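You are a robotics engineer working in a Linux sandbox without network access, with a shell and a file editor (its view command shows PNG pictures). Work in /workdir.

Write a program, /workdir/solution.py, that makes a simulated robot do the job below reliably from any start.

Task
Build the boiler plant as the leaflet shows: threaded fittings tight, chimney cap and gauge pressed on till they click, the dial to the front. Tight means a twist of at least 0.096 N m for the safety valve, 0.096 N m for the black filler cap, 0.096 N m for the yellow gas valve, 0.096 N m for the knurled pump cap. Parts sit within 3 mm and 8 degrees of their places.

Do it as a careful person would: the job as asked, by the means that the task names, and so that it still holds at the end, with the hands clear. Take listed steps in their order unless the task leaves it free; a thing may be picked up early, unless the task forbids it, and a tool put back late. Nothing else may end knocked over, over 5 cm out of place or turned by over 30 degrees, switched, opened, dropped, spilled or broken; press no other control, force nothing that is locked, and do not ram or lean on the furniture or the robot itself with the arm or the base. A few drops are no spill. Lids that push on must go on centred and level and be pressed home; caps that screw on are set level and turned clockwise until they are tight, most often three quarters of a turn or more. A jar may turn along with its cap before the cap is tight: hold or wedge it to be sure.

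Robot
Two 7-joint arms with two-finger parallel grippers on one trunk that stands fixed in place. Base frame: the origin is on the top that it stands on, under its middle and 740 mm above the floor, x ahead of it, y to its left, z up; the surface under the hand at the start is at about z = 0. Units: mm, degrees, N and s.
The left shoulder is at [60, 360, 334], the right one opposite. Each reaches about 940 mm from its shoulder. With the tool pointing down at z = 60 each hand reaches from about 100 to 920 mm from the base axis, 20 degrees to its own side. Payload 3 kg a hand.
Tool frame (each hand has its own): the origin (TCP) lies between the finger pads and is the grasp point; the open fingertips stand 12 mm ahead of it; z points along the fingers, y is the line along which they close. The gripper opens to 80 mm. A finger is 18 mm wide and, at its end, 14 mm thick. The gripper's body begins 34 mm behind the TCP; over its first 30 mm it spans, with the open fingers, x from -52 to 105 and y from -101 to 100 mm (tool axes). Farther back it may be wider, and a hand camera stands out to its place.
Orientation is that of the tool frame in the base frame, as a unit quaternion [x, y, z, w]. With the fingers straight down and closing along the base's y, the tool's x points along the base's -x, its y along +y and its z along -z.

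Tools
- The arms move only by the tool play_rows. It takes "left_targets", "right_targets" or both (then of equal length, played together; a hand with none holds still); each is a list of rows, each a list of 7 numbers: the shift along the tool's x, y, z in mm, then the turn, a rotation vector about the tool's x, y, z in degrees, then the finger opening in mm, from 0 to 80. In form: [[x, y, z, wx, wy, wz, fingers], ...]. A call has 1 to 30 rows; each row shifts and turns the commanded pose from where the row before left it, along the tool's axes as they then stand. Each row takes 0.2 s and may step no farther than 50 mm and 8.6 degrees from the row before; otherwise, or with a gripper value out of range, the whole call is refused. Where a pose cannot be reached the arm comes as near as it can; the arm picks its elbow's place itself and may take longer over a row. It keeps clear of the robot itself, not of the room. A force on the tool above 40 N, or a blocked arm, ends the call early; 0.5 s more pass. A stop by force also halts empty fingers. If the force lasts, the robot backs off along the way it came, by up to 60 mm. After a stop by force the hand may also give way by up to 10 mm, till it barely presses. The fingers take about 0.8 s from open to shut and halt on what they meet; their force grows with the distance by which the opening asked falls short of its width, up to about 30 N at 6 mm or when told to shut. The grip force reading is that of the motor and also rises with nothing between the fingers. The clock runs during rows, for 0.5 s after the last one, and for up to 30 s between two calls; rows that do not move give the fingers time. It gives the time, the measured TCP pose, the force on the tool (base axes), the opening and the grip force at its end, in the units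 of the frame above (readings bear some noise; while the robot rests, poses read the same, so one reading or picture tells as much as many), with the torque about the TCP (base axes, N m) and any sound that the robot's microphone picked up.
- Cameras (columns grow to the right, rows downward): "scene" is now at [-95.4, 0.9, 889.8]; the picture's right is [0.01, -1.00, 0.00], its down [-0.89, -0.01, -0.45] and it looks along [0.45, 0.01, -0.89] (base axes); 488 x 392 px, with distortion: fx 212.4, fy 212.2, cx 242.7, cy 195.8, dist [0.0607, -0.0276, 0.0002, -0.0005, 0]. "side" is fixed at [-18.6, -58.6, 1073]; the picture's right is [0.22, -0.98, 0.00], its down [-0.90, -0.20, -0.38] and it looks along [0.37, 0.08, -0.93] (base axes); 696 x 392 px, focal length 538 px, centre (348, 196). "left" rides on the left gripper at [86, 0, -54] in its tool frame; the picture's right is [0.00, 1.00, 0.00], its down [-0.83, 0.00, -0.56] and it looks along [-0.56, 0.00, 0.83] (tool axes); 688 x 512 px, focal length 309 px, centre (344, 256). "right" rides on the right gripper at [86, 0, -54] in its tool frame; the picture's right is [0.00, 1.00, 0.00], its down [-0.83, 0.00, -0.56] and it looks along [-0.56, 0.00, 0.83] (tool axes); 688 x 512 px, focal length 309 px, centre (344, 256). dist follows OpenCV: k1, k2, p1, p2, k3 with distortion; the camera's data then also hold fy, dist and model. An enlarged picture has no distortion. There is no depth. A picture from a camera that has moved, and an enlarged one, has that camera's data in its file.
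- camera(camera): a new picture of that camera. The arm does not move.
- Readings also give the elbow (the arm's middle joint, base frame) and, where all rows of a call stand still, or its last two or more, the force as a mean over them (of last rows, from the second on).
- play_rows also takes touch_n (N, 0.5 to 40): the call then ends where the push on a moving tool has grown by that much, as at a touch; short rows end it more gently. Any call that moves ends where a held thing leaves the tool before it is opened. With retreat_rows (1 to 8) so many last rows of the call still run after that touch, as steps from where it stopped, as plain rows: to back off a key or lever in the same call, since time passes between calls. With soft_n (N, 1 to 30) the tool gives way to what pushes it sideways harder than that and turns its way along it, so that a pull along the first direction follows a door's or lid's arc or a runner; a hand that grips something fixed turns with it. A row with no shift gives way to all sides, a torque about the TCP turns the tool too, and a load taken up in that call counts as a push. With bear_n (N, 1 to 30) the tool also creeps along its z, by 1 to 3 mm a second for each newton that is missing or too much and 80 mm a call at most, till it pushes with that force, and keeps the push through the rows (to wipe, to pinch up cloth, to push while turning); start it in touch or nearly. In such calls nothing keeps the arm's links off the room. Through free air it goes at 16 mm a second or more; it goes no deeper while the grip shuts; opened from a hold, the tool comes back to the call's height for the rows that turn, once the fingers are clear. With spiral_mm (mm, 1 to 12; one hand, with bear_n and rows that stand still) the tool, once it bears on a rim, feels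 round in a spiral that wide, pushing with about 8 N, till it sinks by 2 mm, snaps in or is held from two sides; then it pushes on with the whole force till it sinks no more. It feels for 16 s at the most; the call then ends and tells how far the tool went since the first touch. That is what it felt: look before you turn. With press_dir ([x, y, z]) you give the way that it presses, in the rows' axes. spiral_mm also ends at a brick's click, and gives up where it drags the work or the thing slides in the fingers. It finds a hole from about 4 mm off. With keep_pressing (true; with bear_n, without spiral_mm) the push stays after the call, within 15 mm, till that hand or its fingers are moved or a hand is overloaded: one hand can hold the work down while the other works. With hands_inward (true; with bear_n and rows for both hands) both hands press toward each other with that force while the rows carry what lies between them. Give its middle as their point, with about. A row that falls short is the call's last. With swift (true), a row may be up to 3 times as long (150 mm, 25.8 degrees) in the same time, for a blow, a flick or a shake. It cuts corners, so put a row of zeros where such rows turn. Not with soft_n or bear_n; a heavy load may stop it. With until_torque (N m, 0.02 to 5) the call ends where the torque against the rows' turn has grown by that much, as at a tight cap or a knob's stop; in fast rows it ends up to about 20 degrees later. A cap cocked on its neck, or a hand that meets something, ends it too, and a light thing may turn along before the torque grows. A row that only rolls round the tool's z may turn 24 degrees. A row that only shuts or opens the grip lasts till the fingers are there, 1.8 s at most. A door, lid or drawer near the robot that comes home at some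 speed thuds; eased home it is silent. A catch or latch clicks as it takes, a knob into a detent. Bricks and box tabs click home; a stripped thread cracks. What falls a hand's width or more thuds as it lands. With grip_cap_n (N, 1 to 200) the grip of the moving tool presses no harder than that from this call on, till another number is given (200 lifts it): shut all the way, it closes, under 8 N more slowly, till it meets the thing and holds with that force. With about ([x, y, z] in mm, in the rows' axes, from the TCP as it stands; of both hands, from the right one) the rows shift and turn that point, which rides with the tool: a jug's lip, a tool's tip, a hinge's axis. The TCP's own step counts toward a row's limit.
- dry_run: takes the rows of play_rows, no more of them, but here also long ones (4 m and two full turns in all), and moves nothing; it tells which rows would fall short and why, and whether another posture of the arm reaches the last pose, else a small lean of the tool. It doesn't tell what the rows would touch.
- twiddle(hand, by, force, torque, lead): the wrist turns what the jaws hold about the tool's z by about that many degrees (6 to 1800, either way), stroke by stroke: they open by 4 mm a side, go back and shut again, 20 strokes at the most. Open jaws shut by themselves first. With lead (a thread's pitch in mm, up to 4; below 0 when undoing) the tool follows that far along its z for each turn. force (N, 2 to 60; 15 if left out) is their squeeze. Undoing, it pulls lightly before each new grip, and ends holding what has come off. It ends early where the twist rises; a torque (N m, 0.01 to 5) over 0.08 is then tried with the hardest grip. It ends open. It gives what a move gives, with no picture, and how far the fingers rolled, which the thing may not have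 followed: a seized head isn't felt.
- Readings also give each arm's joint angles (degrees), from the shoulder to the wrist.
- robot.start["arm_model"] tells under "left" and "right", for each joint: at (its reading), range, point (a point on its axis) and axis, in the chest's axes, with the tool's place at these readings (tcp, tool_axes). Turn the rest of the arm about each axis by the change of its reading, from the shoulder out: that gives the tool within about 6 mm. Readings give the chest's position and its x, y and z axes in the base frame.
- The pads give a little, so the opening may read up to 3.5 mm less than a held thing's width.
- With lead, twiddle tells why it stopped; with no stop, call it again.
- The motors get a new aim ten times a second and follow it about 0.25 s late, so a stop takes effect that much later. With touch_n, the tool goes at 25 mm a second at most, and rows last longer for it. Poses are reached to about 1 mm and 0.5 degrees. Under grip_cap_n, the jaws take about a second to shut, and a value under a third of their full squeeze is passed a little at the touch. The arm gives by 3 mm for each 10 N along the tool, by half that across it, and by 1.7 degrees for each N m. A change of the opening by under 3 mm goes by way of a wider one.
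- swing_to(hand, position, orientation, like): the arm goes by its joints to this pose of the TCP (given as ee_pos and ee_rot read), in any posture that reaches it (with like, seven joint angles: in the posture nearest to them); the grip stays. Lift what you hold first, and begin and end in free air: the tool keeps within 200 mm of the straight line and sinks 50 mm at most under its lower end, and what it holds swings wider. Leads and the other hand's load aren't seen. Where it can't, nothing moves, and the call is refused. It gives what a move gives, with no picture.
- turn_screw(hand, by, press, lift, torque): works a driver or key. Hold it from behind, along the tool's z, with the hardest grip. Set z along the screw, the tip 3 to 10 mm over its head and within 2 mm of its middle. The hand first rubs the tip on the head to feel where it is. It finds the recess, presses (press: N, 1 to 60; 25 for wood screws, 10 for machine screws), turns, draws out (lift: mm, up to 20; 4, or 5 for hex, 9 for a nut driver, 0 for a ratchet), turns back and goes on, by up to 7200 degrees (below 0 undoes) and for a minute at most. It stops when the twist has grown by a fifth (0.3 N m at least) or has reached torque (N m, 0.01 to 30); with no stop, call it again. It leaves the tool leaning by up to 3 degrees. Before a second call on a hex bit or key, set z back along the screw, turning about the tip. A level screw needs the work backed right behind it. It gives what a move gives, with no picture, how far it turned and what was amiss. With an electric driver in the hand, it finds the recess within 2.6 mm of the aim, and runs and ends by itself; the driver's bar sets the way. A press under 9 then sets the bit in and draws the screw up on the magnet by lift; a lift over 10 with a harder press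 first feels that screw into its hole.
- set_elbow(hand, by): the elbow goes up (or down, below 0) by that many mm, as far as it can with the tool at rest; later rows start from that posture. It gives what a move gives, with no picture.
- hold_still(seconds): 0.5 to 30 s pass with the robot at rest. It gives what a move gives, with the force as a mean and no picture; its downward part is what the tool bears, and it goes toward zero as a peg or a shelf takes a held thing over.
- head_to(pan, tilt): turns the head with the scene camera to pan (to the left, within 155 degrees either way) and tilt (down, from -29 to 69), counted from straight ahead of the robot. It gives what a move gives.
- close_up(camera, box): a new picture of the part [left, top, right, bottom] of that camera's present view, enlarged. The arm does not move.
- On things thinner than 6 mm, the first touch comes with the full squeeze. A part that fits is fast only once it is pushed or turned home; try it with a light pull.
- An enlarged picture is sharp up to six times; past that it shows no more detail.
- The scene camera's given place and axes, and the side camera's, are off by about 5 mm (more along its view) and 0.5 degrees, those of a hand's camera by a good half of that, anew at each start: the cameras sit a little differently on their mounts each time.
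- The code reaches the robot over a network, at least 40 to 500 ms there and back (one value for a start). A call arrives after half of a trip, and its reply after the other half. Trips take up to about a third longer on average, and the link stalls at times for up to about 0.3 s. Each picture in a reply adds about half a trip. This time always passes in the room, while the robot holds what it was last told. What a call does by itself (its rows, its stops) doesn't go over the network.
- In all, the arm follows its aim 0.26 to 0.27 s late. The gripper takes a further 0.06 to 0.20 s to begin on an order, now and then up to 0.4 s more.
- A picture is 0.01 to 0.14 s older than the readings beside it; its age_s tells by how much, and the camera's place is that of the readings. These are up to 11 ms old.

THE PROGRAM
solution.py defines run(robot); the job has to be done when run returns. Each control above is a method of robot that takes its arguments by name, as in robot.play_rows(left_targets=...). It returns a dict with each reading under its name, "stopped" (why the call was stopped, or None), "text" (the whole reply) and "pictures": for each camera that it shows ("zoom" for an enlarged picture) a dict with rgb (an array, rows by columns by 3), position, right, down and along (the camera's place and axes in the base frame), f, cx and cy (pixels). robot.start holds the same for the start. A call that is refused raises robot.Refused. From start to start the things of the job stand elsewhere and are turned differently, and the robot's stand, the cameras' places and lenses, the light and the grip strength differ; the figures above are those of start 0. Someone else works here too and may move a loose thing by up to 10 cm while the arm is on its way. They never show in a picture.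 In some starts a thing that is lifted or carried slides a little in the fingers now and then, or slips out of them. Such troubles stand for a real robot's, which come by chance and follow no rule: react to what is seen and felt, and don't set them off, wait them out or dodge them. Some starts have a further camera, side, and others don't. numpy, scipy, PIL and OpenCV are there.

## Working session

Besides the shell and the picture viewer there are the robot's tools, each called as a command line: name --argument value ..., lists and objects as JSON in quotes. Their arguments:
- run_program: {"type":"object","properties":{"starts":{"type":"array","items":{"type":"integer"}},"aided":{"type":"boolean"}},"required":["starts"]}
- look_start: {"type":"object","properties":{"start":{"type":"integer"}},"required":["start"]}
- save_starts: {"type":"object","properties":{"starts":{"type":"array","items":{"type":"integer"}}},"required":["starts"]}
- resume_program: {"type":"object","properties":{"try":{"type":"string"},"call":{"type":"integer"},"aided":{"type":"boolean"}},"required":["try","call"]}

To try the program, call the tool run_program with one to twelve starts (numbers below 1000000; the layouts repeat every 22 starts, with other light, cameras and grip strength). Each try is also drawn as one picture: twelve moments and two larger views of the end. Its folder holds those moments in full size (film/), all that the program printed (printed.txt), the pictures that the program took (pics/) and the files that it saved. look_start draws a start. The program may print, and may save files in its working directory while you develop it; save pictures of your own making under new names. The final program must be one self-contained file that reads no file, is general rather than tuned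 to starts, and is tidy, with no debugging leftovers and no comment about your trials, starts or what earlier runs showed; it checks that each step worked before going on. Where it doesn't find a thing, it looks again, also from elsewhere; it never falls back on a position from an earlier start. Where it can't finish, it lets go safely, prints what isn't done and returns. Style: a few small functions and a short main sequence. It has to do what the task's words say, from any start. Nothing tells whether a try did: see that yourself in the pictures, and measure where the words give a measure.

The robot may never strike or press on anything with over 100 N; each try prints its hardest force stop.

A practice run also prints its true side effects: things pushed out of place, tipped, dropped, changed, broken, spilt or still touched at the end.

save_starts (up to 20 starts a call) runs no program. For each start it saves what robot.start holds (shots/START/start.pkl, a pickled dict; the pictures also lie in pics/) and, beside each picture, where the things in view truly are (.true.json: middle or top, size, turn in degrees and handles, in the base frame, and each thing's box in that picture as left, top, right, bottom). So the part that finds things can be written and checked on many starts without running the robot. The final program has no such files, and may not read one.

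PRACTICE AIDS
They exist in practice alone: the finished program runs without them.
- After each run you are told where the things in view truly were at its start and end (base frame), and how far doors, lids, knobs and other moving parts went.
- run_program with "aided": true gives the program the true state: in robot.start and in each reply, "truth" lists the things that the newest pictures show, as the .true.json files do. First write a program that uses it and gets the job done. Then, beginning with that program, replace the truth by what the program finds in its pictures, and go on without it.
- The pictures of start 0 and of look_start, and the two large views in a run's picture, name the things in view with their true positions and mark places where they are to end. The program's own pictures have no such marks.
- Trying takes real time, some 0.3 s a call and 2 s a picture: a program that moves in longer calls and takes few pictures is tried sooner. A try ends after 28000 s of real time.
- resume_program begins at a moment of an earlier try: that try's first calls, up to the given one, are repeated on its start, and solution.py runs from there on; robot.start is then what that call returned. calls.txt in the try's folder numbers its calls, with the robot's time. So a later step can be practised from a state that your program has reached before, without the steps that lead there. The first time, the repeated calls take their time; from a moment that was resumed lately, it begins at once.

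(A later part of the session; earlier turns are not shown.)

```bash
cd /workdir; cat src/50_edges.py src/55_colours.py
```

```text
# ---------------------------------------------------------------- fitting outlines to the pictures' edges

def in_sight(view, points, things):
    """Which points show in a picture, with neither these things nor the robot in front of them."""
    uv, eye = view.project(points), view.eye
    shown = (uv > 3).all(1) & (uv < np.array(view.rgb.shape[1::-1]) - 4).all(1)
    rays, bodies = unit(points - eye), view.robot_parts + [(thing.shape, thing.pose) for thing in things]
    for shape, pose in bodies:
        toward = carry(pose, [shape.middle])[0] - eye
        near = shown & (np.linalg.norm(np.cross(rays, toward), axis=1) < shape.radius)
        if near.any():
            back = inv(pose)
            shown[near] = ~hidden(carry(back, points[near]), carry(back, [eye])[0], shape.quads)
    toward = view.arm_balls[:, :3] - eye
    along = np.clip(rays @ toward.T, 0, np.linalg.norm(points - eye, axis=1)[:, None])
    return shown & (np.linalg.norm(rays[:, None] * along[..., None] - toward, axis=2) > view.arm_balls[:, 3]).all(1)


def visible_outline(thing, view, most=400):
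    """Points of a thing's outline that show in a picture, the directions across them (own axes), and weights."""
    points, across, contour = thing.shape.outline(carry(inv(thing.pose), [view.eye])[0])
    uv = view.project(carry(thing.pose, points))
    keep = np.nonzero((uv > 3).all(1) & (uv < view.rgb.shape[1::-1]).all(1))[0]
    every = len(keep) // most + 1
    keep = keep[::every]
    keep = keep[in_sight(view, carry(thing.pose, points[keep]), standing())]
    return points[keep], across[keep], np.where(contour[keep], 0.1, 0.06), every


def edge_peaks(view, points, across, reach):
    """For each outline point, the offsets (mm) and strengths of the picture's four best edges along it."""
    pixel = np.linalg.norm(points.mean(0) - view.eye) / view.f
    step = max(0.8 * pixel, reach / 20)
    count = max(np.ceil(reach / step), 2)
    t = np.arange(-count - 3, count + 4) * step
    sideways = np.cross(across, unit(points - view.eye)) * max(1.5 * pixel, 0.3)
    grid = (points[:, None] + sideways[:, None] * np.c_[[-1, 0, 1]])[:, :, None] + across[:, None, None] * t[:, None]
    uv = view.project(grid.reshape(len(points), -1, 3).astype("f4"))
    tone = cv2.remap(view.rgb, uv, None, cv2.INTER_LINEAR, borderMode=cv2.BORDER_REPLICATE).astype("f4")
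    tone = (tone / (tone.mean(1, keepdims=True) + 25)).reshape(len(points), 3, len(t), 3)
    tone = (tone[:, :, :-2] + 2 * tone[:, :, 1:-1] + tone[:, :, 2:]) / 4
    line = tone.mean(1)
    slope = np.linalg.norm(line[:, 2:] - line[:, :-2], axis=2)
    skew = np.linalg.norm(tone[:, 2, 2:-2] - tone[:, 0, 2:-2], axis=2) * step / np.linalg.norm(sideways[0])
    left, mid, right = slope[:, :-2], slope[:, 1:-1], slope[:, 2:]
    clear = np.maximum(mid - 1.2 * skew - 0.02, 0)
    strength = clear / (clear + 0.12) * (mid > left) * (mid >= right)
    offset = t[3:-3] + step * np.clip(0.5 * (right - left) / (2 * mid - left - right + 1e-6), -0.5, 0.5)
    best = np.argsort(-strength, axis=1)[:, :4]
    return np.take_along_axis(offset, best, 1), np.take_along_axis(strength, best, 1), np.full(len(points), pixel)


def settle_edges(rates, offsets, strengths, pixels, weights, stiffness, slack, reach):
    """The parameter step that moves the outline points onto edges, trusting ever nearer ones."""
    step = np.zeros(rates.shape[1])
    for width in np.geomspace(reach / 2, reach / 6, 8):
        width = np.hypot(width, 0.5 * pixels)[:, None]
        like = strengths * np.exp(-0.5 * ((offsets - (rates @ step)[:, None]) / width) ** 2)
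        share = like / (like.sum(1, keepdims=True) + 0.25) * weights[:, None] / width ** 2
        normal = rates.T @ (rates * share.sum(1)[:, None]) + stiffness
        step = np.linalg.solve(normal, rates.T @ (share * offsets).sum(1) + stiffness @ slack)
    return step, like.max(1)


def play(across, up, tilt, yaw, axes=HERE):
    """The stiffness of a pose that is trusted to so many mm and degrees along and about these axes."""
    both = np.kron(np.eye(2), axes[:3, :3])
    return both @ np.diag(1 / np.r_[np.broadcast_to(across, 2), up, np.broadcast_to(tilt, 2), yaw] ** 2) @ both.T


FLAT, LOOSE, FIXED = play(20, 0.02, 0.01, 10), play(8, 4, 10, 15), play(0.2, 0.2, 0.1, 0.1)


def fit_outlines(stiffness, views, reaches, mounts=None, most=400):
    """Moves things, each as freely as its stiffness allows, till their outlines lie on the pictures' edges.

    Each picture may shift a little, and the cameras' mounts move too if their stiffness is given.
    Returns for each thing how well its outline is borne out (0 to 1) and how many of its points showed.
    """
    things = list(stiffness)
    blocks = [stiffness[t] for t in things] + [FIXED * 1e6 if mounts is None else mounts] * 2 + [np.eye(3) / 0.3 ** 2] * len(views)
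    moved, first = np.zeros(sum(map(len, blocks))), np.cumsum([0] + [len(b) for b in blocks])
    for view in views:
        view.offset = np.zeros(3)
    for number, reach in enumerate(reaches):
        if number < 2:
            outlines = [(i, j, *visible_outline(thing, view, most)) for i, thing in enumerate(things)
                        for j, view in enumerate(views)]
        rows, middles = [], [thing.middle for thing in things]
        for i, j, points, across, weights, every in (o for o in outlines if len(o[2]) > 3):
            view, pose = views[j], things[i].pose
            points, across = carry(pose, points), across @ pose[:3, :3].T
            rates, lens = np.zeros((len(points), len(moved)), "f4"), view.pose[:3, :3]
            mount, own = first[len(things) + ARMS.index(view.arm)], first[len(things) + 2 + j]
            rates[:, first[i]:first[i] + 6] = np.c_[across, np.radians(np.cross(points - middles[i], across))]
            rates[:, mount:mount + 6] = -np.c_[across @ lens, np.radians(np.cross(points - view.eye, across)) @ lens]
            rates[:, own:own + 3] = -across
            rows.append((rates, *edge_peaks(view, points, across, reach), weights, np.tile([i, every], (len(points), 1))))
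        if not rows:
            return dict.fromkeys(things, (0, 0))
        *data, owner = map(np.concatenate, zip(*rows))
        step, like = settle_edges(*data, block_diag(*blocks), -moved, reach)
        moved += step
        steps = np.split(step, first[1:-1])
        for thing, middle, part in zip(things, middles, steps):
            thing.pose = nudge(thing.pose, part, middle)
        for arm, part in zip(ARMS, steps[len(things):]):
            arm.mount = arm.mount @ frame(part[:3]) @ spin(part[3:])
        for view, part in zip(views, steps[len(things) + 2:]):
            view.offset = view.offset + part
    borne, length = (np.bincount(owner[:, 0], w * owner[:, 1], len(things)) for w in (like, 1))
    return dict(zip(things, zip(borne / (length + 5), length)))


# ---------------------------------------------------------------- finding things by their colours

# Each material as a mixture. A term holds its share, then the means and the spreads of
# log(red / green), log(blue / green) and log(green), in hundredths, with the table's green made TABLE_GREEN.
TABLE_GREEN = np.array([80, 96, 82])
PALETTE = {
    GREEN: [(95, -17, -14, 469, 4, 4, 17), (5, -17, -14, 430, 5, 5, 30), (30, 62, 6, 410, 4, 3, 13)],
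    ENAMEL: [(5, -25, -14, 388, 9, 9, 28), (61, -35, -14, 440, 6, 4, 15), (34, -19, -5, 454, 5, 5, 19)],
    WOOD: [(3, 19, -21, 400, 7, 5, 28), (10, 21, -18, 449, 4, 5, 27), (87, 19, -17, 482, 4, 4, 17)],
    BRASS: [(55, 22, -67, 423, 14, 15, 23), (8, -2, -40, 423, 7, 10, 27), (28, 18, -48, 478, 6, 12, 34),
            (9, 8, -25, 540, 4, 13, 15)],
    COPPER: [(5, 59, -65, 362, 7, 14, 25), (34, 48, -50, 403, 7, 9, 20), (33, 36, -36, 419, 10, 8, 20),
             (23, 33, -28, 467, 6, 6, 30), (5, 20, -15, 535, 8, 8, 15)],
    LAGGING: [(78, 42, -26, 402, 6, 8, 29), (22, 30, -8, 444, 6, 8, 17)],
    BLACK: [(29, 10, -6, 354, 7, 7, 18), (30, -8, -7, 345, 7, 7, 30), (10, 19, -13, 355, 6, 8, 30),
            (31, 2, 9, 413, 4, 5, 30)],
    STEEL: [(25, 0, 6, 457, 5, 6, 28), (25, 1, 6, 521, 4, 6, 25), (25, -14, -10, 415, 7, 5, 25),
            (25, 22, -16, 425, 6, 5, 25)],
    RED: [(65, 87, -9, 351, 13, 7, 28), (25, 67, 3, 425, 12, 5, 23), (10, 40, 5, 460, 12, 6, 25)],
    BLUE: [(46, -22, 28, 391, 15, 11, 34), (31, -35, 49, 428, 7, 6, 20), (22, -20, 41, 460, 5, 5, 18)],
    YELLOW: [(15, 23, -75, 430, 9, 23, 17), (55, 24, -87, 481, 4, 13, 22), (30, 18, -55, 502, 5, 11, 16)],
    WHITE: [(30, 0, -2, 480, 7, 6, 20), (70, 4, 0, 516, 4, 5, 16)],
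    PAPER: [(100, 3, 2, 500, 6, 6, 30)],
}
HUE_LOW, HUE_STEP, HUE_COUNT = np.array([-60, -120, 260]), np.array([4, 4, 14]), np.array([45, 48, 22])
ON_TABLE, ON_PLATE, ON_BOARD, ON_ANY, COVERED = range(5)
BENCH = np.array([[70, -680], [760, 760]])


def gain_table():
    """For each material, background and colour: from 1 where the colour speaks for the material to -1 against."""
    hues = HUE_LOW + (np.indices(HUE_COUNT).reshape(3, -1).T + 0.5) * HUE_STEP
    like = np.array([sum(t[0] * np.exp(-0.5 * (((hues - t[1:4]) / t[4:]) ** 2).sum(1)) / np.prod(t[4:])
                         for t in PALETTE[m]) for m in range(len(PALETTE))])
    ground = np.stack([*like[:3], like[:3].max(0)])
    gains = np.zeros((len(like), 5, len(hues)), "f4")
    for m, own in enumerate(like):
        rival = 0.3 * np.delete(like, [GREEN, ENAMEL, WOOD, PAPER, m], 0).max(0)
        blame = 0 if m in (ENAMEL, WOOD, PAPER) else 0.5
        gains[m, :4] = (own - ground - blame * rival) / (own + ground + rival + 1e-4)
    gains[STEEL] = gains[STEEL].clip(-0.15)
    return gains.reshape(len(like), -1)


GAINS = gain_table()


def bench_grid(spacing, low=BENCH[0], high=BENCH[1], z=0):
    x, y = np.meshgrid(*(np.arange(a, b, spacing) for a, b in zip(low, high)), indexing="ij")
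    return np.stack([x, y, np.full(x.shape, z)], -1).astype("f4")


def pixels(view, points):
    """Each point's pixel, by its number; what falls outside goes to the picture's rim."""
    u, v = np.moveaxis(view.project(points) + np.float32(0.5), -1, 0)
    high, wide = view.rgb.shape[:2]
    return v.clip(0, high - 1).astype(np.int32) * wide + u.clip(0, wide - 1).astype(np.int32)


def balance_colours(views):
    """Sets each camera's colour gains so that the table has its usual green."""
    for arm in ARMS:
        rgb = np.concatenate([v.rgb.reshape(-1, 3)[pixels(v, bench_grid(15))] for v in views if v.arm is arm]).reshape(-1, 3)
        red, green, blue = rgb.T.astype(float)
        arm.gains = TABLE_GREEN / np.median(rgb[(green > 1.02 * red) & (green > 1.05 * blue) & (green < 1.4 * red)], axis=0)


def find_bench(views):
    """Draws in the far and the side edges of the region searched to those of the green table."""
    grid = bench_grid(5)
    colours = np.array([view.colours[pixels(view, grid)] for view in views])
    seen = colours < HUE_COUNT.prod()
    green = (GAINS[GREEN, colours + seen * ON_BOARD * HUE_COUNT.prod()] > 0.95).sum(0) > 0.5 * seen.sum(0)
    for axis in (0, 1):
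        on = np.moveaxis(grid, axis, 0)[green.mean(1 - axis) > 0.12, 0, axis]
        BENCH[:, axis] = on[0], on[-1] - 5


def cover(view, bodies, balls=()):
    """Takes the pixels that these bodies and balls fill out of a picture's colours."""
    mask = np.zeros(view.rgb.shape[:2], np.uint8)
    for shape, pose in bodies:
        quads = shape.quads[(shape.materials != WOOD) & (shape.materials != ENAMEL)]
        for quad in view.project(carry(pose, quads)).clip(-2e4, 2e4).round().astype(np.int32):
            cv2.fillConvexPoly(mask, quad, 1)
    for ball in balls:
        rim = ball[:3] + ball[3] * SIGHTS
        if carry(inv(view.pose), rim)[:, 2].min() > 10:
            cv2.fillConvexPoly(mask, cv2.convexHull(view.project(rim).clip(-2e4, 2e4).astype(np.int32)), 1)
    size = 2 * int(1.2 + view.f / 350) + 1
    view.colours[cv2.dilate(mask, np.ones((size, size), np.uint8)).ravel() > 0] = COVERED * HUE_COUNT.prod()


def read_colours(view, known):
    """Notes each pixel's colour and background, leaving out the robot, the known things and the room beyond."""
    tone = np.log(np.minimum(view.rgb * view.arm.gains.astype("f4"), 255) + 12) * 100
    hue = np.stack([tone[..., 0] - tone[..., 1], tone[..., 2] - tone[..., 1], tone[..., 1]])
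    bins = [((h - low) / step).astype(np.int32) for h, low, step in zip(hue, HUE_LOW.tolist(), HUE_STEP.tolist())]
    corner = BENCH[0] - [120, 0]
    plan = np.full((BENCH[1] - corner)[::-1], ON_TABLE, np.uint8)
    for margin in (7, -7):
        for thing, ground in ((BOARD, ON_BOARD), (RACK, ON_BOARD), (PLATE, ON_PLATE)):
            if thing in known:
                box = (thing.shape.corners.max(0) + margin) * [(1, 1, 0), (-1, 1, 0), (-1, -1, 0), (1, -1, 0)]
                cv2.fillConvexPoly(plan, (carry(thing.pose, box)[:, :2] - corner).astype(np.int32),
                                   ON_ANY if margin > 0 else ground)
    lens = np.array([[view.f, 0, view.centre[0]], [0, view.f, view.centre[1]], [0, 0, 1]])
    ground = cv2.warpPerspective(plan, lens @ (inv(view.pose) @ shift(*corner, 6))[:3, [0, 1, 3]], view.rgb.shape[1::-1],
                                 flags=cv2.INTER_NEAREST, borderValue=COVERED)
    ground[[0, -1]] = ground[:, [0, -1]] = COVERED
    view.colours = (ground.astype(np.int32) * HUE_COUNT.prod() + np.ravel_multi_index(bins, HUE_COUNT, "clip")).astype(np.int32).ravel()
    cover(view, view.robot_parts + [(thing.shape, thing.pose) for thing in known], view.arm_balls)


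def best_views(point, views, count=7):
    """The pictures that show the surroundings of a point best."""
    around = (point + 15 * spread(12)).astype("f4")
    worth = [np.mean(v.colours[pixels(v, around)] < COVERED * HUE_COUNT.prod()) ** 2 * v.f / np.linalg.norm(point - v.eye)
             for v in views]
    return [views[k] for k in np.argsort(worth)[::-1][:count] if worth[k] > 0.2 * max(worth)]


def explained(thing, poses, views, every=1):
    """How much of a picture (square mm, on average) each pose of a thing accounts for by its colours."""
    points, materials, shown = thing.shape.dabs
    points, materials, shown = points[::every], materials[::every], shown[:, ::every]
    moved, back, total = carry(poses.astype("f4"), points), inv(poses), np.zeros(len(poses))
    for view in views:
        sight = np.argmax((carry(back, [view.eye])[:, 0] - thing.shape.middle) @ SIGHTS.T, axis=1)
        total += (GAINS[materials, view.colours[pixels(view, moved)]] * shown[sight]).sum(1)
    return total * every / max(len(views), 1)


def improve(thing, poses, views, spreads, rounds=9):
    """Each of these poses moved, by trial, to where the thing accounts for more; and for how much it does."""
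    chance, weights = np.random.default_rng(0), np.log(11 / np.arange(1, 11))
    for size in np.geomspace(1, 0.15, rounds):
        steps = chance.normal(size=(len(poses), 25, 6)) * spreads * size
        steps, middles = np.concatenate([steps, -steps], 1), carry(poses, [thing.shape.middle])
        tried = nudge(poses.repeat(50, 0), steps.reshape(-1, 6), middles[:, 0].repeat(50, 0))
        best = np.argsort(-explained(thing, tried, views, 2).reshape(-1, 50), axis=1)[:, :10, None]
        poses = nudge(poses, weights @ np.take_along_axis(steps, best, 1) / weights.sum(), middles[:, 0])
    return poses, explained(thing, poses, views)


def likely_spots(part, views, low, high, count):
    """The spots between two corners where the pictures agree best on a part's main colours."""
    gain = (GAINS[part.shape.shares > 0.27].max(0) + GAINS[part.shape.shares.argmax()]).clip(-0.5)
    spacing = 3 + part.shape.radius / 15
    grid = np.stack([bench_grid(spacing, np.maximum(low, BENCH[0] + 25), np.minimum(high, BENCH[1] - 30), z)
                     for z in np.linspace(6, 1.8 * part.shape.middle[2] + 6, 4)])
    colours = np.array([view.colours[pixels(view, grid)] for view in views])
    votes = gain[colours].sum(0) / ((colours < COVERED * HUE_COUNT.prod()).sum(0) + 0.15 * len(views))
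    blur = np.sqrt(part.shape.area) / 5 / spacing
    votes, spots = np.max([cv2.GaussianBlur(layer, (0, 0), blur) for layer in votes], axis=0), []
    along, behind, _ = np.moveaxis(carry(inv(LEAFLET.pose), grid[1]), 2, 0)
    votes[(post_room(grid[1][:, :, None]) < 0) | (abs(along) < 220) & (behind > -70)] = -1
    for _ in range(count):
        spots.append(grid[1].reshape(-1, 3)[votes.argmax()])
        votes[np.linalg.norm(grid[1] - spots[-1], axis=2) < 10 + 0.6 * part.shape.radius] = -1
    return spots


def same_pose(thing, A, B):
    """How far (mm) the thing's corners lie from one pose to the other, allowing for its symmetry."""
    points = thing.shape.corners[::len(thing.shape.corners) // 40 + 1]
    return np.linalg.norm(carry(A @ thing.twins, points) - carry(B, points), axis=2).max(1).min()


def distinct(thing, poses, amounts, count):
    """The best few of these poses that differ from each other and account for nearly as much as the best."""
    kept = []
    for k in np.argsort(-amounts)[:6 * count]:
        if len(kept) < count and amounts[k] >= amounts.max() - 0.4 * abs(amounts.max()) and all(
                same_pose(thing, poses[k], pose) > 0.5 * thing.shape.radius for pose in kept):
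            kept.append(poses[k])
    return np.array(kept)


def resting_poses(part, spot, views, reach, count):
    """The best few ways in which a part may stand or lie near a spot, improved by trial, and their amounts."""
    sides = spin([(0, 0, 0), (180, 0, 0), (0, 90, 0), (90, 0, 0), (0, -90, 0), (-90, 0, 0)])
    steps = frame(list(itertools.product((-reach, 0, reach), (-reach, 0, reach), (0, 9))))
    poses = []
    for k, side in enumerate(sides[:{1: 6, 2: 4}.get(len(part.twins), 3)] @ frame(-part.shape.heart)):
        headings = turn("z", range(0, 360 // len(part.twins) if k < 2 else 360, 15))
        poses.append(shift(*spot[:2], -carry(side, part.shape.corners)[:, 2].min()) @ headings @ side)
    poses = steps @ np.concatenate(poses)[:, None]
    amounts = explained(part, poses.reshape(-1, 4, 4), views[:5], 4).reshape(len(poses), -1)
    starts = distinct(part, poses[np.arange(len(poses)), amounts.argmax(1)], amounts.max(1), count)
    return improve(part, starts, views, np.repeat([2 + part.shape.radius / 15, 4 + part.shape.radius / 5], 3))


def best_guess(part, views, low, high):
    """The pose between two corners in which a part accounts for most, that amount, and the pictures used."""
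    found = []
    for spot in likely_spots(part, views, low, high, 4):
        near = best_views(spot, views)
        poses, amounts = resting_poses(part, spot, near, 2 + part.shape.radius / 10, 2)
        found.append((poses[amounts.argmax()], amounts.max(), near))
    worth = np.array([amount * min(len(near) / 4, 1) for _, amount, near in found]) / part.shape.area
    close = np.nonzero(worth > worth.max() - 0.3)[0]
    for k in close if len(close) > 1 else []:
        part.pose = found[k][0]
        worth[k] += 1.5 * fit_outlines({part: LOOSE}, found[k][2], (4, 2), most=160)[part][0]
    part.pose = None
    note("  guess", part.name, *["%s %.2f %.2f |" % (carry(f[0], [part.shape.middle])[0].round(), f[1] / part.shape.area, w) for f, w in zip(found, worth)])  # dev
    return found[worth.argmax()]


def choose(thing, poses, views, reaches=(4, 2.5, 1.5), stiffness=LOOSE):
    """Gives a thing the pose, grown from one of these, that edges and colours bear out best; returns how well."""
    top = thing.shape.corners[thing.shape.corners[:, 2] > thing.shape.corners[:, 2].max() - 0.5]
    stands_on_head = np.ptp(top[:, :2], axis=0).min() > 0.5 * top[0, 2]
    results = []
    for thing.pose in poses:
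        edges, length = fit_outlines({thing: stiffness}, views, reaches, most=160)[thing]
        colours = explained(thing, thing.pose[None], views)[0] / thing.shape.area
        odd = np.interp(thing.pose[2, 2], [-0.8, -0.4, 0.6, 0.9], [0.03 if stands_on_head else 0.2, 0.02, 0.02, 0])
        results.append((edges, length, colours, odd, thing.pose))
    usual = np.mean([result[1] for result in results]) + 1
    edges, _, colours, _, thing.pose = max(results, key=lambda r: (r[0] - 0.15) * r[1] / usual + 0.5 * r[2] - r[3])
    note("  choose", thing.name, thing.middle, "tilt %.0f" % angle(thing.pose[:3, 2], UP), " | ".join("%.2f %.2f %.2f t%.0f" % (r[0], r[1] / usual, r[2], angle(r[4][:3, 2], UP)) for r in results))  # dev
    return edges, colours


def flat_pose(thing, views, away_from=None):
    """The pose, flat on the table, in which a big thing accounts for most in all the pictures."""
    spots = bench_grid(55, BENCH[0] + 90, BENCH[1] - 60).reshape(-1, 3)
    if away_from is not None:
        spots = spots[np.linalg.norm(spots - away_from, axis=1) > 260]
    poses = (frame(spots)[:, None] @ turn("z", range(0, 360, 20))).reshape(-1, 4, 4)
    poses = poses[np.argsort(-explained(thing, poses, views, 8))[:8]]
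    poses, amounts = improve(thing, poses, views, [25, 25, 0, 0, 0, 10], 12)
    return poses[amounts.argmax()]


def find_plate(views):
    for view in views:
        read_colours(view, [BOARD, RACK])
    return choose(PLATE, flat_pose(PLATE, views) @ turn("z", [0, 180]), views, (10, 5, 2.5), FLAT)


def find_furniture(views):
    """Finds the boards, the leaflet and the bedplate, and by them how the cameras sit on their mounts."""
    balance_colours(views)
    for view in views:
        read_colours(view, [])
    find_bench(views)
    for view in views:
        read_colours(view, [])
    LEAFLET.pose, BOARD.pose = flat_pose(LEAFLET, views), flat_pose(BOARD, views)
    RACK.pose = flat_pose(BOARD, views, BOARD.middle)
    fit_outlines(dict.fromkeys([BOARD, RACK], FLAT), views, [30, 16, 8, 4], play(3, 3, 0.3, 0.3), 200)
    results, boards = [], [BOARD.pose, RACK.pose]
    for k, flip in itertools.product((0, 1), (0, 180)):
        BOARD.pose, RACK.pose = boards[1 - k], boards[k] @ turn("z", flip)
        results.append((fit_outlines({RACK: FLAT}, views, [5, 3])[RACK][0], BOARD.pose, RACK.pose))
    note("racks", [round(r[0], 2) for r in results], "bench", BENCH.ravel())  # dev
    _, BOARD.pose, RACK.pose = max(results, key=lambda result: result[0])
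    find_plate(views)
    return fit_outlines(dict.fromkeys(FURNITURE, FLAT), views, [25, 12, 6, 3])


def find_parts(parts, views, low=BENCH[0], high=BENCH[1]):
    """Finds parts in the pictures; the one that accounts for most always takes its pixels first."""
    for part in parts:
        part.pose = None
    for view in views:
        read_colours(view, standing())
    guesses = {part: (None, 1.3 * part.shape.area, []) for part in parts}
    while guesses:
        part = max(guesses, key=lambda each: guesses[each][1])
        pose, amount, near = guesses.pop(part)
        if pose is None or explained(part, pose[None], near)[0] < amount - 0.1 * abs(amount):
            guesses[part] = best_guess(part, views, low, high)
            continue
        poses, amounts = resting_poses(part, carry(pose, [part.shape.heart])[0], near, 2, 10)
        part.trust = choose(part, distinct(part, np.r_[poses, [pose]], np.r_[amounts, amount], 8), near)
        for view in views:
            cover(view, [(part.shape, part.pose)])
```

```bash
cd /workdir; cat build.sh dev/hooks.py dev/lib.py dev/p4.py dev/m_survey.py dev/gm.py; ls tmp | head -80
```

```text
#!/bin/bash
# build.sh [main file]: dev build with hooks; build.sh final: tidy build
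cd /workdir
if [ "$1" = final ]; then cat src/*.py | grep -v '# dev$' > solution.py
elif [ -n "$1" ]; then cat $(ls src/*.py | grep -v 90_main) dev/hooks.py $1 > solution.py
else cat src/*.py dev/hooks.py > solution.py; fi
python3 -m py_compile solution.py && wc -l solution.py


# dev hooks
import time as _time, pickle as _pickle, os as _os
np.set_printoptions(suppress=True, linewidth=200, precision=2)
_T0 = _time.time(); _LOG = []; _COUNT = [0]; QUIET = False


def note(*words):
    text = " ".join(("%.2f" % w) if isinstance(w, (float, np.floating)) else str(w) for w in words)
    if _os.path.basename(_os.getcwd()) == "workdir":
        if not QUIET: print(text)
        return
    with open("log.txt", "a") as f:
        f.write("[%4d cpu%4d t%6.1f] %s\n" % (_time.time() - _T0, _time.process_time(), READINGS.get("time", 0), text))


def keep_view(view):
    _os.makedirs("views", exist_ok=True)
    view.number = _COUNT[0]; _COUNT[0] += 1
    d = {k: v for k, v in view.__dict__.items() if k not in ("arm", "rgb", "robot_parts", "colours")}
    d["parts"] = [([PALM, FINGER, WRIST].index(s), p) for s, p in view.robot_parts]
    d.update(side=view.arm.side, png=cv2.imencode(".png", view.rgb, [cv2.IMWRITE_PNG_COMPRESSION, 1])[1], mount=view.arm.mount,
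             world={t.name: t.pose for t in FURNITURE + PARTS}, load=[(a.side, a.load and a.load.name, a.hold, a.pose) for a in ARMS])
    _pickle.dump(d, open("views/%04d.pkl" % view.number, "wb"))
    note("view", view.number, view.arm.side, "f", int(view.f), view.eye)
import glob, sys, pickle, json, time
sys.path.insert(0,'/workdir/dev')
from mont import *
for _f in sorted(glob.glob('/workdir/src/*.py'))+['/workdir/dev/hooks.py']: exec(compile(open(_f).read(),_f,'exec'))
class Fake:
    def __init__(s,n=0): s.start=pickle.load(open(f'/workdir/shots/{n}/start.pkl','rb'))
def boot(n=0):
    r=Fake(n); READINGS.update(r.start); ARMS[:]=[Arm(r,'left'),Arm(r,'right')]; return r
BY={t.name:t for t in FURNITURE+PARTS}
def load_view(path):
    d=pickle.load(open(path,'rb')); v=View.__new__(View); v.__dict__.update(d); v.rgb=cv2.imdecode(d['png'],1); del v.png
    v.arm=ARMS[d['side']=='right']; return v
def load_views(run): return [load_view(p) for p in sorted(glob.glob(run+'/views/*.pkl'))]
_lv=load_view
def load_view(path):
    v=_lv(path)
    if hasattr(v,'parts'): v.robot_parts=[([PALM,FINGER,WRIST][k],p) for k,p in v.parts]
    else:
        v.robot_parts=[(PALM,v.hand)]+[(FINGER,p) for p in v.hand@finger_poses(v.opening)]
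        v.arm_balls=np.concatenate([v.beside,POST_BALLS])
    return v
TRUE={'boiler bedplate':PLATE,'ceramic burner':BURNER,'copper boiler':BOILER,'steam dome':DOME,'black chimney':CHIMNEY,'red gas tank':GAS,'blue water tank':WATER,'hand pump':PUMP,'wing valve':WING,'pump ram':RAM,'yellow gas pipe':GAS_PIPE,'white feed pipe':FEED_PIPE,'blue water pipe':WATER_PIPE,'safety valve':SAFETY,'black filler cap':FILLER,'boiler saddle':LEFT_SADDLE}
def truth(n):
    out={}
    for f in glob.glob(f'/workdir/shots/{n%22}/pics/*.true.json'):
        for t in json.load(open(f))['things']:
            if t['name'] not in TRUE: continue
            th=TRUE[t['name']]
            if th is LEFT_SADDLE and th in out and out[th]['centre']!=t['centre']: th=RIGHT_SADDLE
            out[th]=t
    return out
def true_pose(th,t): return frame(t['centre'])@turn('z',t['yaw'])@frame(-th.shape.middle)
def reset():
    BENCH[:]=[[70,-680],[760,760]]
    for t in FURNITURE+PARTS: t.pose=None
    for a in ARMS: a.mount=HERE
def draw(v,things=None,k=1):
    im=cv2.resize(v.rgb,None,fx=k,fy=k,interpolation=cv2.INTER_CUBIC) if k!=1 else v.rgb.copy()
    for t in things or standing():
        p,*_=visible_outline(t,v,2000)
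        for u in (v.project(carry(t.pose,p))+.5)*k-.5: cv2.circle(im,tuple(int(round(x*8)) for x in u),4,(0,255,255),-1,16,3)
    return im
def crop(v,p,rad,things=None,px=200,tag=''):
    u=v.project(np.array([p],float))[0]; z=px/2/(rad*v.f/np.linalg.norm(p-v.eye))
    M=np.array([[-z,0,px/2+z*u[0]],[0,-z,px/2+z*u[1]]]); im=cv2.convertScaleAbs(cv2.warpAffine(v.rgb,M,(px,px),flags=cv2.INTER_CUBIC),alpha=1.25)
    for t in things or []:
        q,*_=visible_outline(t,v,600)
        if len(q):
            for w in v.project(carry(t.pose,q))@M[:,:2].T+M[:,2]: cv2.circle(im,tuple(int(round(x*8)) for x in w),4,(0,255,255),-1,16,3)
    return label(im,tag) if tag else im
RUNS={0:'013_start0',2:'013_start2',**{n:f'014_start{n}' for n in (1,3,4,5,6,7,8,9,10,15,18,19)}}
def gainmap(v,m):
    g=GAINS[m][v.colours].reshape(v.rgb.shape[:2]); im=np.stack([np.clip(-g,0,1)*160,np.clip(g,0,1)*255,(v.colours.reshape(g.shape)>=COVERED*HUE_COUNT.prod())*120],-1)
    return (im*.75+v.rgb*.25).astype('u1')
exec(open('/workdir/dev/lib.py').read())
boot(0); QUIET='-v' not in sys.argv
for n in map(int,[a for a in sys.argv[1:] if a!='-v']):
    reset(); V=load_views('/workdir/runs/'+RUNS[n]); tr=truth(n); t0=time.process_time()
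    find_furniture(V[:6]); t1=time.process_time()
    for v in V: read_colours(v,[])
    LEAFLET.pose=improve(LEAFLET,LEAFLET.pose[None],V,[8,15,0,0,0,2])[0][0]
    s=fit_outlines(dict.fromkeys(FURNITURE,FLAT),V,[8,4,2],play(3,3,.3,.3),200)
    print(n,'%.1fs'%(t1-t0),*['%s %.0f %.2f;'%(t.pose[:2,3].round(),rotvec(t.pose)[2],s[t][0]) for t in FURNITURE],BENCH.ravel())
    find_parts(PARTS,V); print('  %.1fs'%(time.process_time()-t1),end=' ')
    if LEFT_SADDLE in tr and np.linalg.norm(LEFT_SADDLE.middle-tr[LEFT_SADDLE]['centre'])>30: LEFT_SADDLE.pose,RIGHT_SADDLE.pose=RIGHT_SADDLE.pose,LEFT_SADDLE.pose
    ims=[]
    for t in PARTS:
        tilt=angle(t.pose[:3,2],UP); e=''
        if t in tr:
            d=np.linalg.norm(t.middle-tr[t]['centre']); dt=abs(tilt-tr[t]['tilt']); dy=same_pose(t,t.pose,true_pose(t,tr[t])) if tr[t]['tilt']<3 else 0
            if d>3 or dt>5 or dy>6: e='%s d%.0f t%.0f/%.0f y%.0f;'%(t.name,d,tilt,tr[t]['tilt'],dy); print(e,end=' ')
        for v in V: pass
        vs=sorted([v for v in V if in_sight(v,t.middle[None]+[[0,0,5],[9,9,0],[-9,-9,0]],[]).all()],key=lambda v:np.linalg.norm(v.eye-t.middle))
        ims.append(crop(vs[0],t.middle,t.shape.radius*1.15+3,[t],190,'%s %.2f %.2f'%(('!' if e else '')+t.name[:7],*t.trust)) if vs else np.zeros((190,190,3),'u1'))
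    print(); mont(ims,10,f'/workdir/tmp/f{n}.png')
    pickle.dump(({t.name:t.pose for t in standing()},[a.mount for a in ARMS]),open(f'/workdir/data/found{n}.pkl','wb'))


def run(robot):
    READINGS.update(robot.start)
    ARMS[:] = [Arm(robot, "left"), Arm(robot, "right")]
    for arm in ARMS:
        arm.go(shift(z=max(320 - arm.pose[2, 3], 0)) @ arm.pose)
    pts = np.array([(360, 270, 0), (360, -270, 0)], float)
    survey(pts, 280, [420, 480], [55, 65, 75], 3)
    LEAFLET.shape = Shape(block(PAPER, 140, 310, 0, 275)); LEAFLET.pose = shift(610, 0, 0)
    pts = np.array([(230, -430, 0), (490, -400, 0), (440, -130, 0), (220, -150, 0), (220, 150, 0), (440, 130, 0), (490, 430, 0), (230, 470, 0)], float)
    survey(pts, 100, [290, 340], [52, 62], 2)
    robot.head_to(pan=150, tilt=-29)
def gainmap(v,m):
    g=GAINS[m][v.colours].reshape(v.rgb.shape[:2]); im=np.stack([np.clip(-g,0,1)*160,np.clip(g,0,1)*255,(v.colours.reshape(g.shape)>=COVERED*HUE_COUNT.prod())*120],-1)
    return (im*.75+v.rgb*.25).astype('u1')
a.png
b.png
c0.pkl
c22.pkl
f0.png
f1.png
f10.png
f15.png
f18.png
f19.png
f2.png
f3.png
f4.png
f5.png
f6.png
f7.png
f8.png
f9.png
leaf.png
leaf0.png
leaf1.png
m0.pkl
o1.txt
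o2.txt
side0.png
side12.png
side18.png
side6.png
w.png
```

View /workdir/tmp/leaf.png

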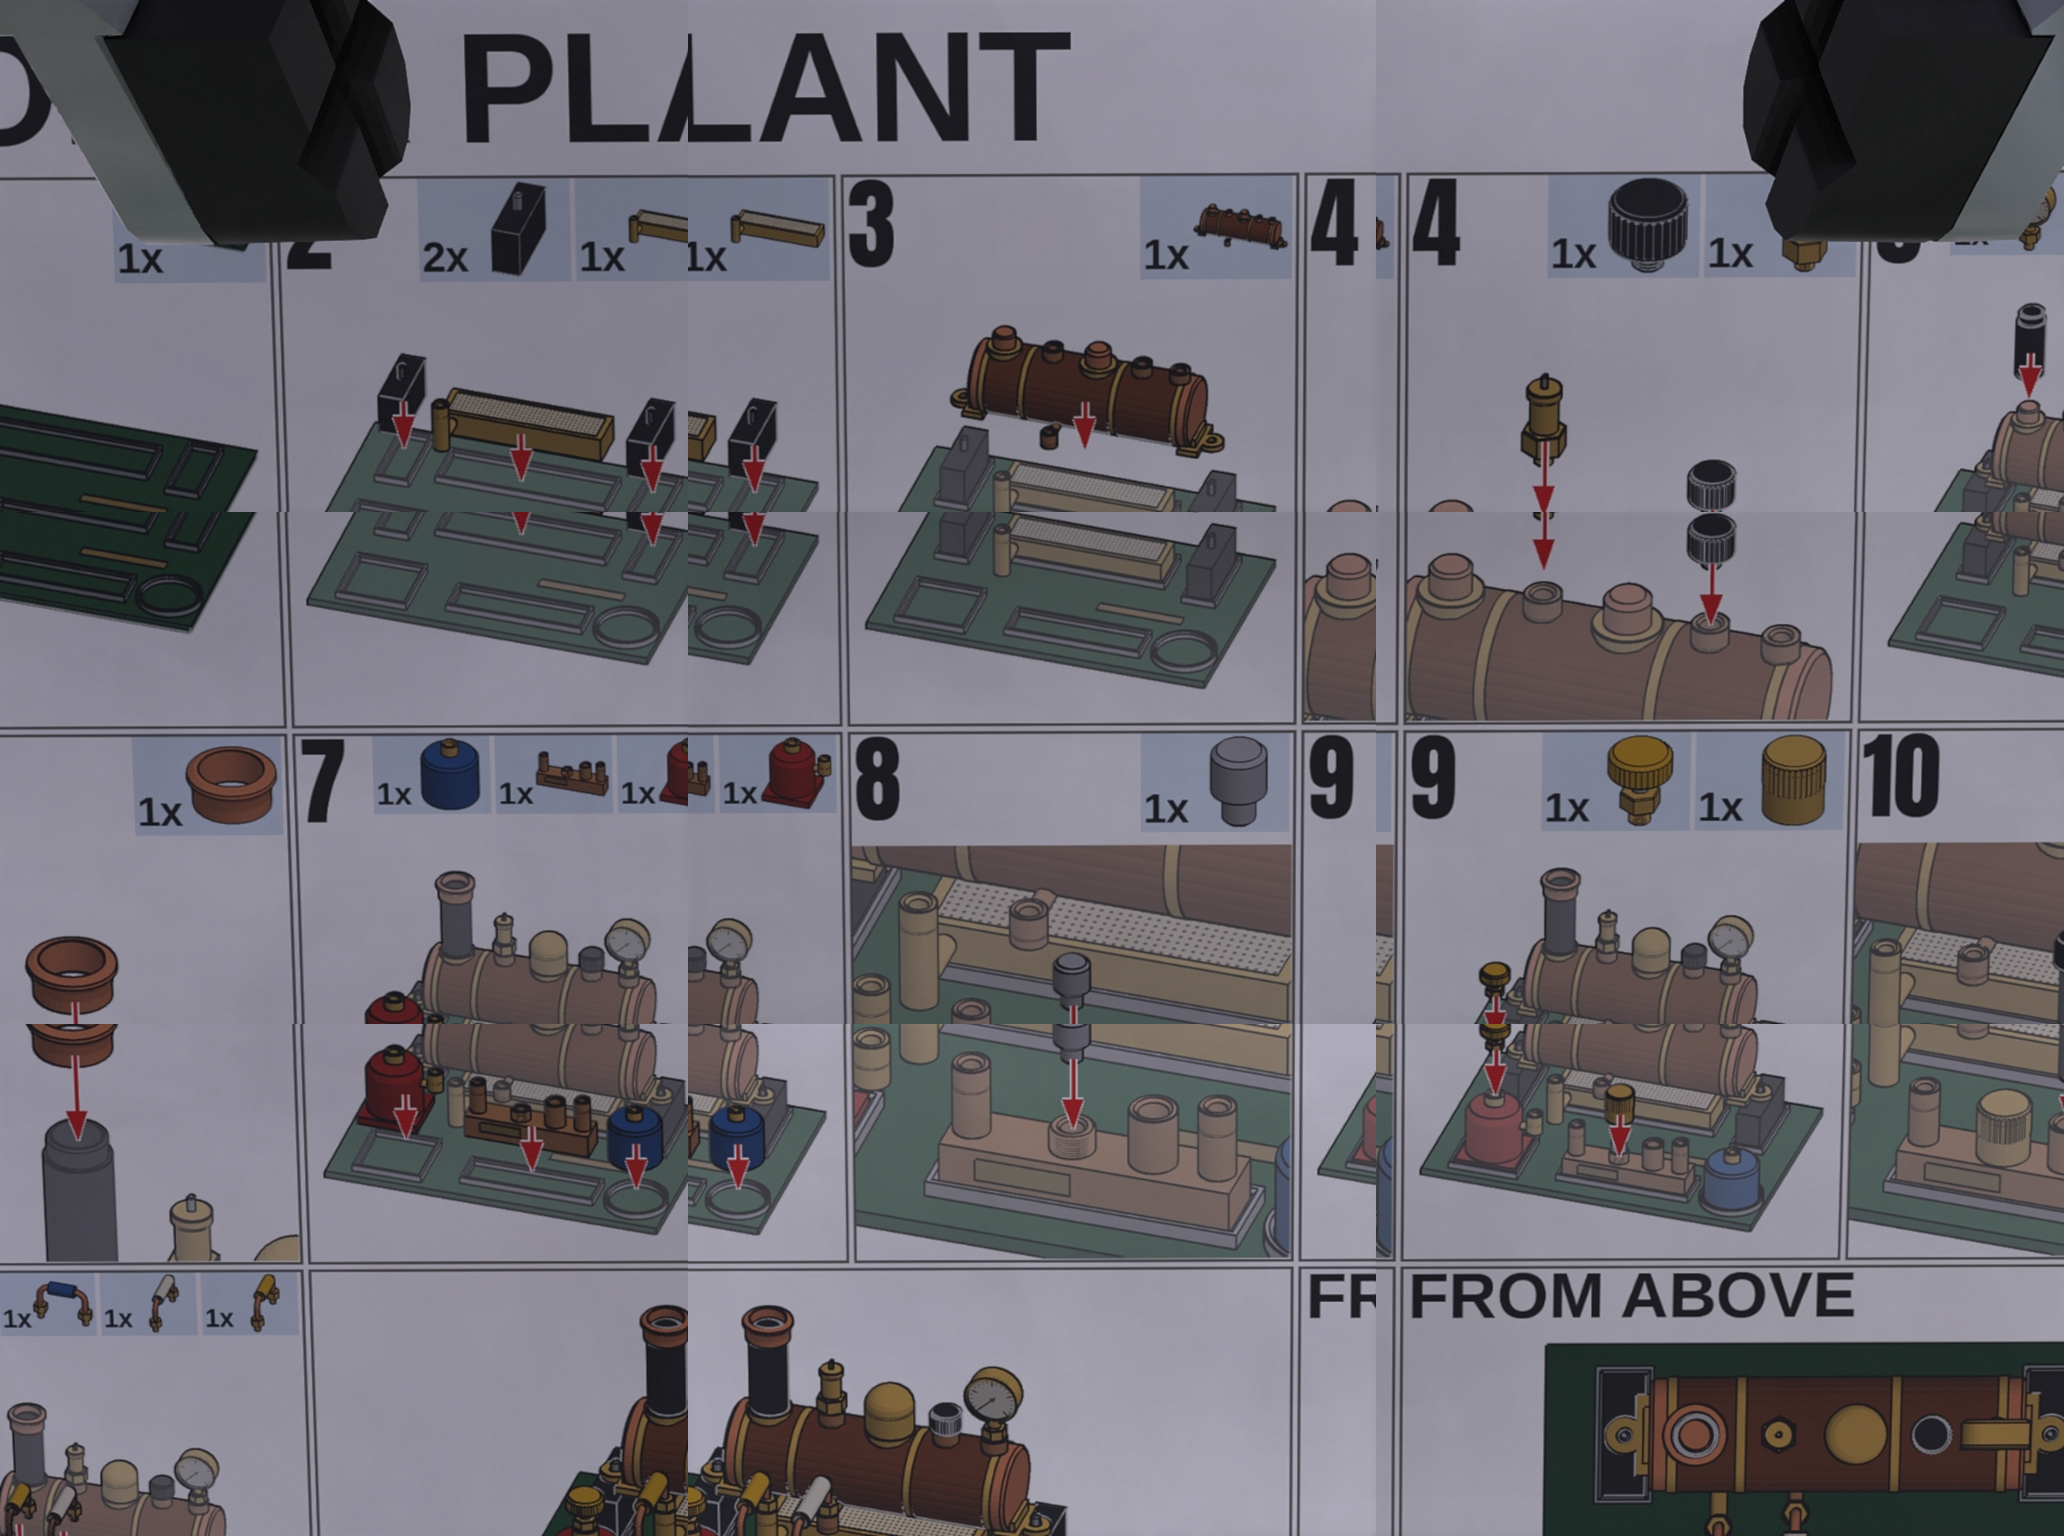

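```bash
cd /workdir; export OMP_NUM_THREADS=1 OPENBLAS_NUM_THREADS=1; cat tmp/o1.txt tmp/o2.txt; cat dev/mont.py; ls runs/013_start0 runs/013_start0/film; (python3 dev/p4.py 0 1 2 3 4 5 6 > tmp/o1.txt 2>&1 & python3 dev/p4.py 7 8 9 10 15 18 19 > tmp/o2.txt 2>&1; wait); cat tmp/o1.txt tmp/o2.txt
```

```text
0 3.9s [375. 299.] 12 0.49; [ 374. -301.] 12 0.42; [608.  -1.] -90 0.39; [380.  -1.] -90 0.47; [  70 -680  710  525]
  19.9s pump ram d595 t35/0 y607; white pipe d413 t10/0 y420; blue pipe d11 t30/72 y0; 
1 3.3s [375. 250.] -168 0.43; [ 375. -351.] 12 0.43; [609. -50.] -90 0.41; [380. -50.] -90 0.46; [  70 -680  705  485]
  23.1s burner d36 t1/0 y157; white pipe d249 t7/68 y0; 
2 4.4s [366. 419.] -163 0.55; [ 375. -200.] 12 0.48; [613. 136.] -91 0.19; [254. 100.] 22 0.48; [  70 -680  715  635]
  21.8s burner d48 t161/0 y187; white pipe d501 t17/0 y514; 
3 4.7s [381. 260.] 10 0.56; [ 381. -356.] 11 0.42; [608. -48.] -90 0.37; [379. -49.] -90 0.49; [  70 -680  710  480]
  19.7s burner d36 t12/13 y0; pump ram d442 t99/0 y467; 
4 4.6s [375. 307.] 9 0.53; [ 368. -309.] 9 0.45; [612.  -1.] -89 0.27; [380.  -0.] -90 0.48; [  70 -680  705  530]
  24.0s burner d36 t1/0 y158; wing valve d570 t88/0 y577; white pipe d734 t9/0 y764; 
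5 3.9s [374. 400.] 12 0.51; [ 374. -209.] 10 0.46; [608. 101.] -90 0.37; [320.  83.] -15 0.49; [  70 -680  720  630]
  21.2s burner d46 t157/0 y187; pump ram d188 t54/0 y192; white pipe d712 t14/0 y712; 
6 4.4s [370. 354.] -167 0.45; [ 374. -251.] 12 0.47; [613.  29.] -90 0.30; [380.  49.] -90 0.46; [  70 -680  720  580]
  22.1s pump ram d622 t107/0 y640; white pipe d373 t23/101 y0; blue pipe d15 t165/82 y0; 
7 3.9s [374. 351.] -168 0.58; [ 375. -249.] 12 0.42; [608.  52.] -90 0.38; [380.  51.] -90 0.49; [  70 -680  710  580]
  20.5s wing valve d618 t84/0 y627; pump ram d491 t74/0 y512; white pipe d494 t134/0 y507; 
8 3.5s [375. 250.] -168 0.55; [ 376. -351.] 12 0.45; [609. -50.] -90 0.42; [380. -50.] -90 0.49; [  70 -680  710  480]
  21.2s burner d47 t146/0 y195; white pipe d706 t15/71 y0; 
9 4.2s [375. 451.] 12 0.45; [ 375. -150.] 12 0.46; [608. 151.] -90 0.38; [380. 150.] -90 0.44; [  70 -680  705  675]
  24.3s pump ram d698 t69/0 y711; 
10 4.6s [375. 350.] -168 0.52; [ 376. -251.] 12 0.49; [609.  51.] -90 0.40; [380.  50.] -90 0.52; [  70 -680  710  575]
  24.3s pump ram d682 t71/0 y705; white pipe d688 t12/0 y690; blue pipe d22 t165/92 y0; 
15 4.7s [374. 250.] -168 0.49; [ 372. -356.] 13 0.46; [611. -55.] -90 0.41; [380. -50.] -90 0.48; [  70 -680  715  475]
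  22.2s burner d34 t1/0 y156; pump ram d4 t13/0 y9; white pipe d412 t8/0 y430; 
18 3.9s [373. 451.] 12 0.52; [ 375. -149.] 12 0.48; [607. 152.] -90 0.39; [330. 159.] 170 0.50; [  70 -680  705  690]
  22.9s burner d60 t88/0 y142; gas tank d1254 t97/0 y1288; white pipe d216 t7/108 y0; 
19 4.5s [359. 256.] 10 0.52; [ 375. -351.] 12 0.43; [609. -50.] -90 0.41; [339. -80.] -0 0.47; [  70 -680  725  485]
  22.1s burner d55 t174/0 y202; pump ram d225 t71/0 y239; white pipe d409 t11/0 y414; 
import numpy as np,cv2
def mont(l,cols,path,size=None):
    l=[cv2.resize(i,size,interpolation=cv2.INTER_AREA) if size else i for i in l]
    H=max(i.shape[0] for i in l);W=max(i.shape[1] for i in l)
    l=[np.pad(i,((0,H-i.shape[0]),(0,W-i.shape[1]),(0,0))) for i in l]
    while len(l)%cols: l.append(np.zeros_like(l[0]))
    cv2.imwrite(path,np.vstack([np.hstack(l[i:i+cols]) for i in range(0,len(l),cols)])[:,:,::-1])
def label(im,t):
    im=np.ascontiguousarray(im); cv2.putText(im,str(t),(4,16),0,.55,(255,255,0),2); return im
runs/013_start0:
calls.txt
film
film.png
log.txt
model.pkl
pics
printed.txt
solution.py
views

runs/013_start0/film:
00_0s.png
01_14s.png
02_27s.png
03_32s.png
04_44s.png
05_60s.png
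06_76s.png
07_90s.png
08_102s.png
09_109s.png
10_125s.png
11_133s.png
0 4.6s [375. 299.] 12 0.49; [ 374. -301.] 12 0.42; [608.  -1.] -90 0.39; [380.  -1.] -90 0.47; [  70 -680  710  525]
  24.8s burner d36 t1/0 y157; 
1 3.5s [375. 250.] -168 0.43; [ 375. -351.] 12 0.43; [609. -50.] -90 0.41; [380. -50.] -90 0.46; [  70 -680  705  485]
  18.9s burner d36 t2/0 y156; white pipe d251 t3/68 y0; blue pipe d18 t83/0 y57; 
2 4.6s [366. 419.] -163 0.55; [ 375. -200.] 12 0.48; [613. 137.] -91 0.19; [254. 100.] 22 0.48; [  70 -680  715  635]
  24.3s blue pipe d25 t74/0 y59; 
3 4.5s [381. 260.] 10 0.56; [ 381. -356.] 11 0.42; [608. -48.] -90 0.37; [379. -49.] -90 0.49; [  70 -680  710  480]
  21.8s blue pipe d14 t82/0 y56; 
4 3.9s [375. 307.] 9 0.53; [ 368. -309.] 9 0.45; [612.  -1.] -89 0.27; [380.  -0.] -90 0.48; [  70 -680  705  530]
  23.8s burner d1077 t108/0 y1126; white pipe d737 t7/0 y768; blue pipe d653 t17/0 y663; 
5 4.3s [374. 400.] 12 0.51; [ 374. -209.] 10 0.46; [608. 101.] -90 0.37; [320.  83.] -15 0.49; [  70 -680  720  630]
  23.8s burner d344 t113/0 y417; blue pipe d22 t76/0 y56; 
6 5.0s [370. 354.] -167 0.45; [ 374. -251.] 12 0.47; [613.  29.] -90 0.29; [380.  49.] -90 0.46; [  70 -680  720  580]
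  24.2s 
7 4.6s [374. 351.] -168 0.58; [ 375. -249.] 12 0.42; [608.  52.] -90 0.38; [380.  51.] -90 0.49; [  70 -680  710  580]
  21.5s wing valve d736 t75/0 y746; blue pipe d20 t78/0 y57; 
8 3.4s [375. 250.] -168 0.55; [ 376. -351.] 12 0.45; [609. -50.] -90 0.42; [380. -50.] -90 0.49; [  70 -680  710  480]
  18.0s wing valve d572 t99/0 y581; 
9 4.5s [375. 451.] 12 0.45; [ 375. -150.] 12 0.46; [608. 151.] -90 0.38; [380. 150.] -90 0.44; [  70 -680  705  675]
  19.1s burner d35 t0/0 y155; blue pipe d13 t94/0 y58; 
10 3.9s [375. 350.] -168 0.52; [ 376. -251.] 12 0.49; [609.  51.] -90 0.40; [380.  50.] -90 0.52; [  70 -680  710  575]
  20.8s burner d35 t2/0 y155; wing valve d2 t7/0 y2; 
15 3.5s [374. 250.] -168 0.49; [ 372. -356.] 13 0.46; [611. -55.] -90 0.41; [380. -50.] -90 0.48; [  70 -680  715  475]
  18.9s burner d670 t87/0 y746; blue pipe d196 t83/0 y230; 
18 3.3s [373. 451.] 12 0.52; [ 375. -149.] 12 0.48; [607. 152.] -90 0.39; [330. 159.] 170 0.50; [  70 -680  705  690]
  21.4s safety valve d402 t10/0 y405; gas tank d1266 t105/0 y1302; blue pipe d868 t100/0 y872; 
19 3.5s [359. 256.] 10 0.53; [ 375. -351.] 12 0.43; [609. -50.] -90 0.41; [339. -80.] -0 0.47; [  70 -680  725  485]
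  18.0s right saddle d13 t164/13 y0; burner d56 t156/0 y171; chimney d77 t82/0 y106; white pipe d404 t12/0 y409; blue pipe d16 t96/0 y59; 
```

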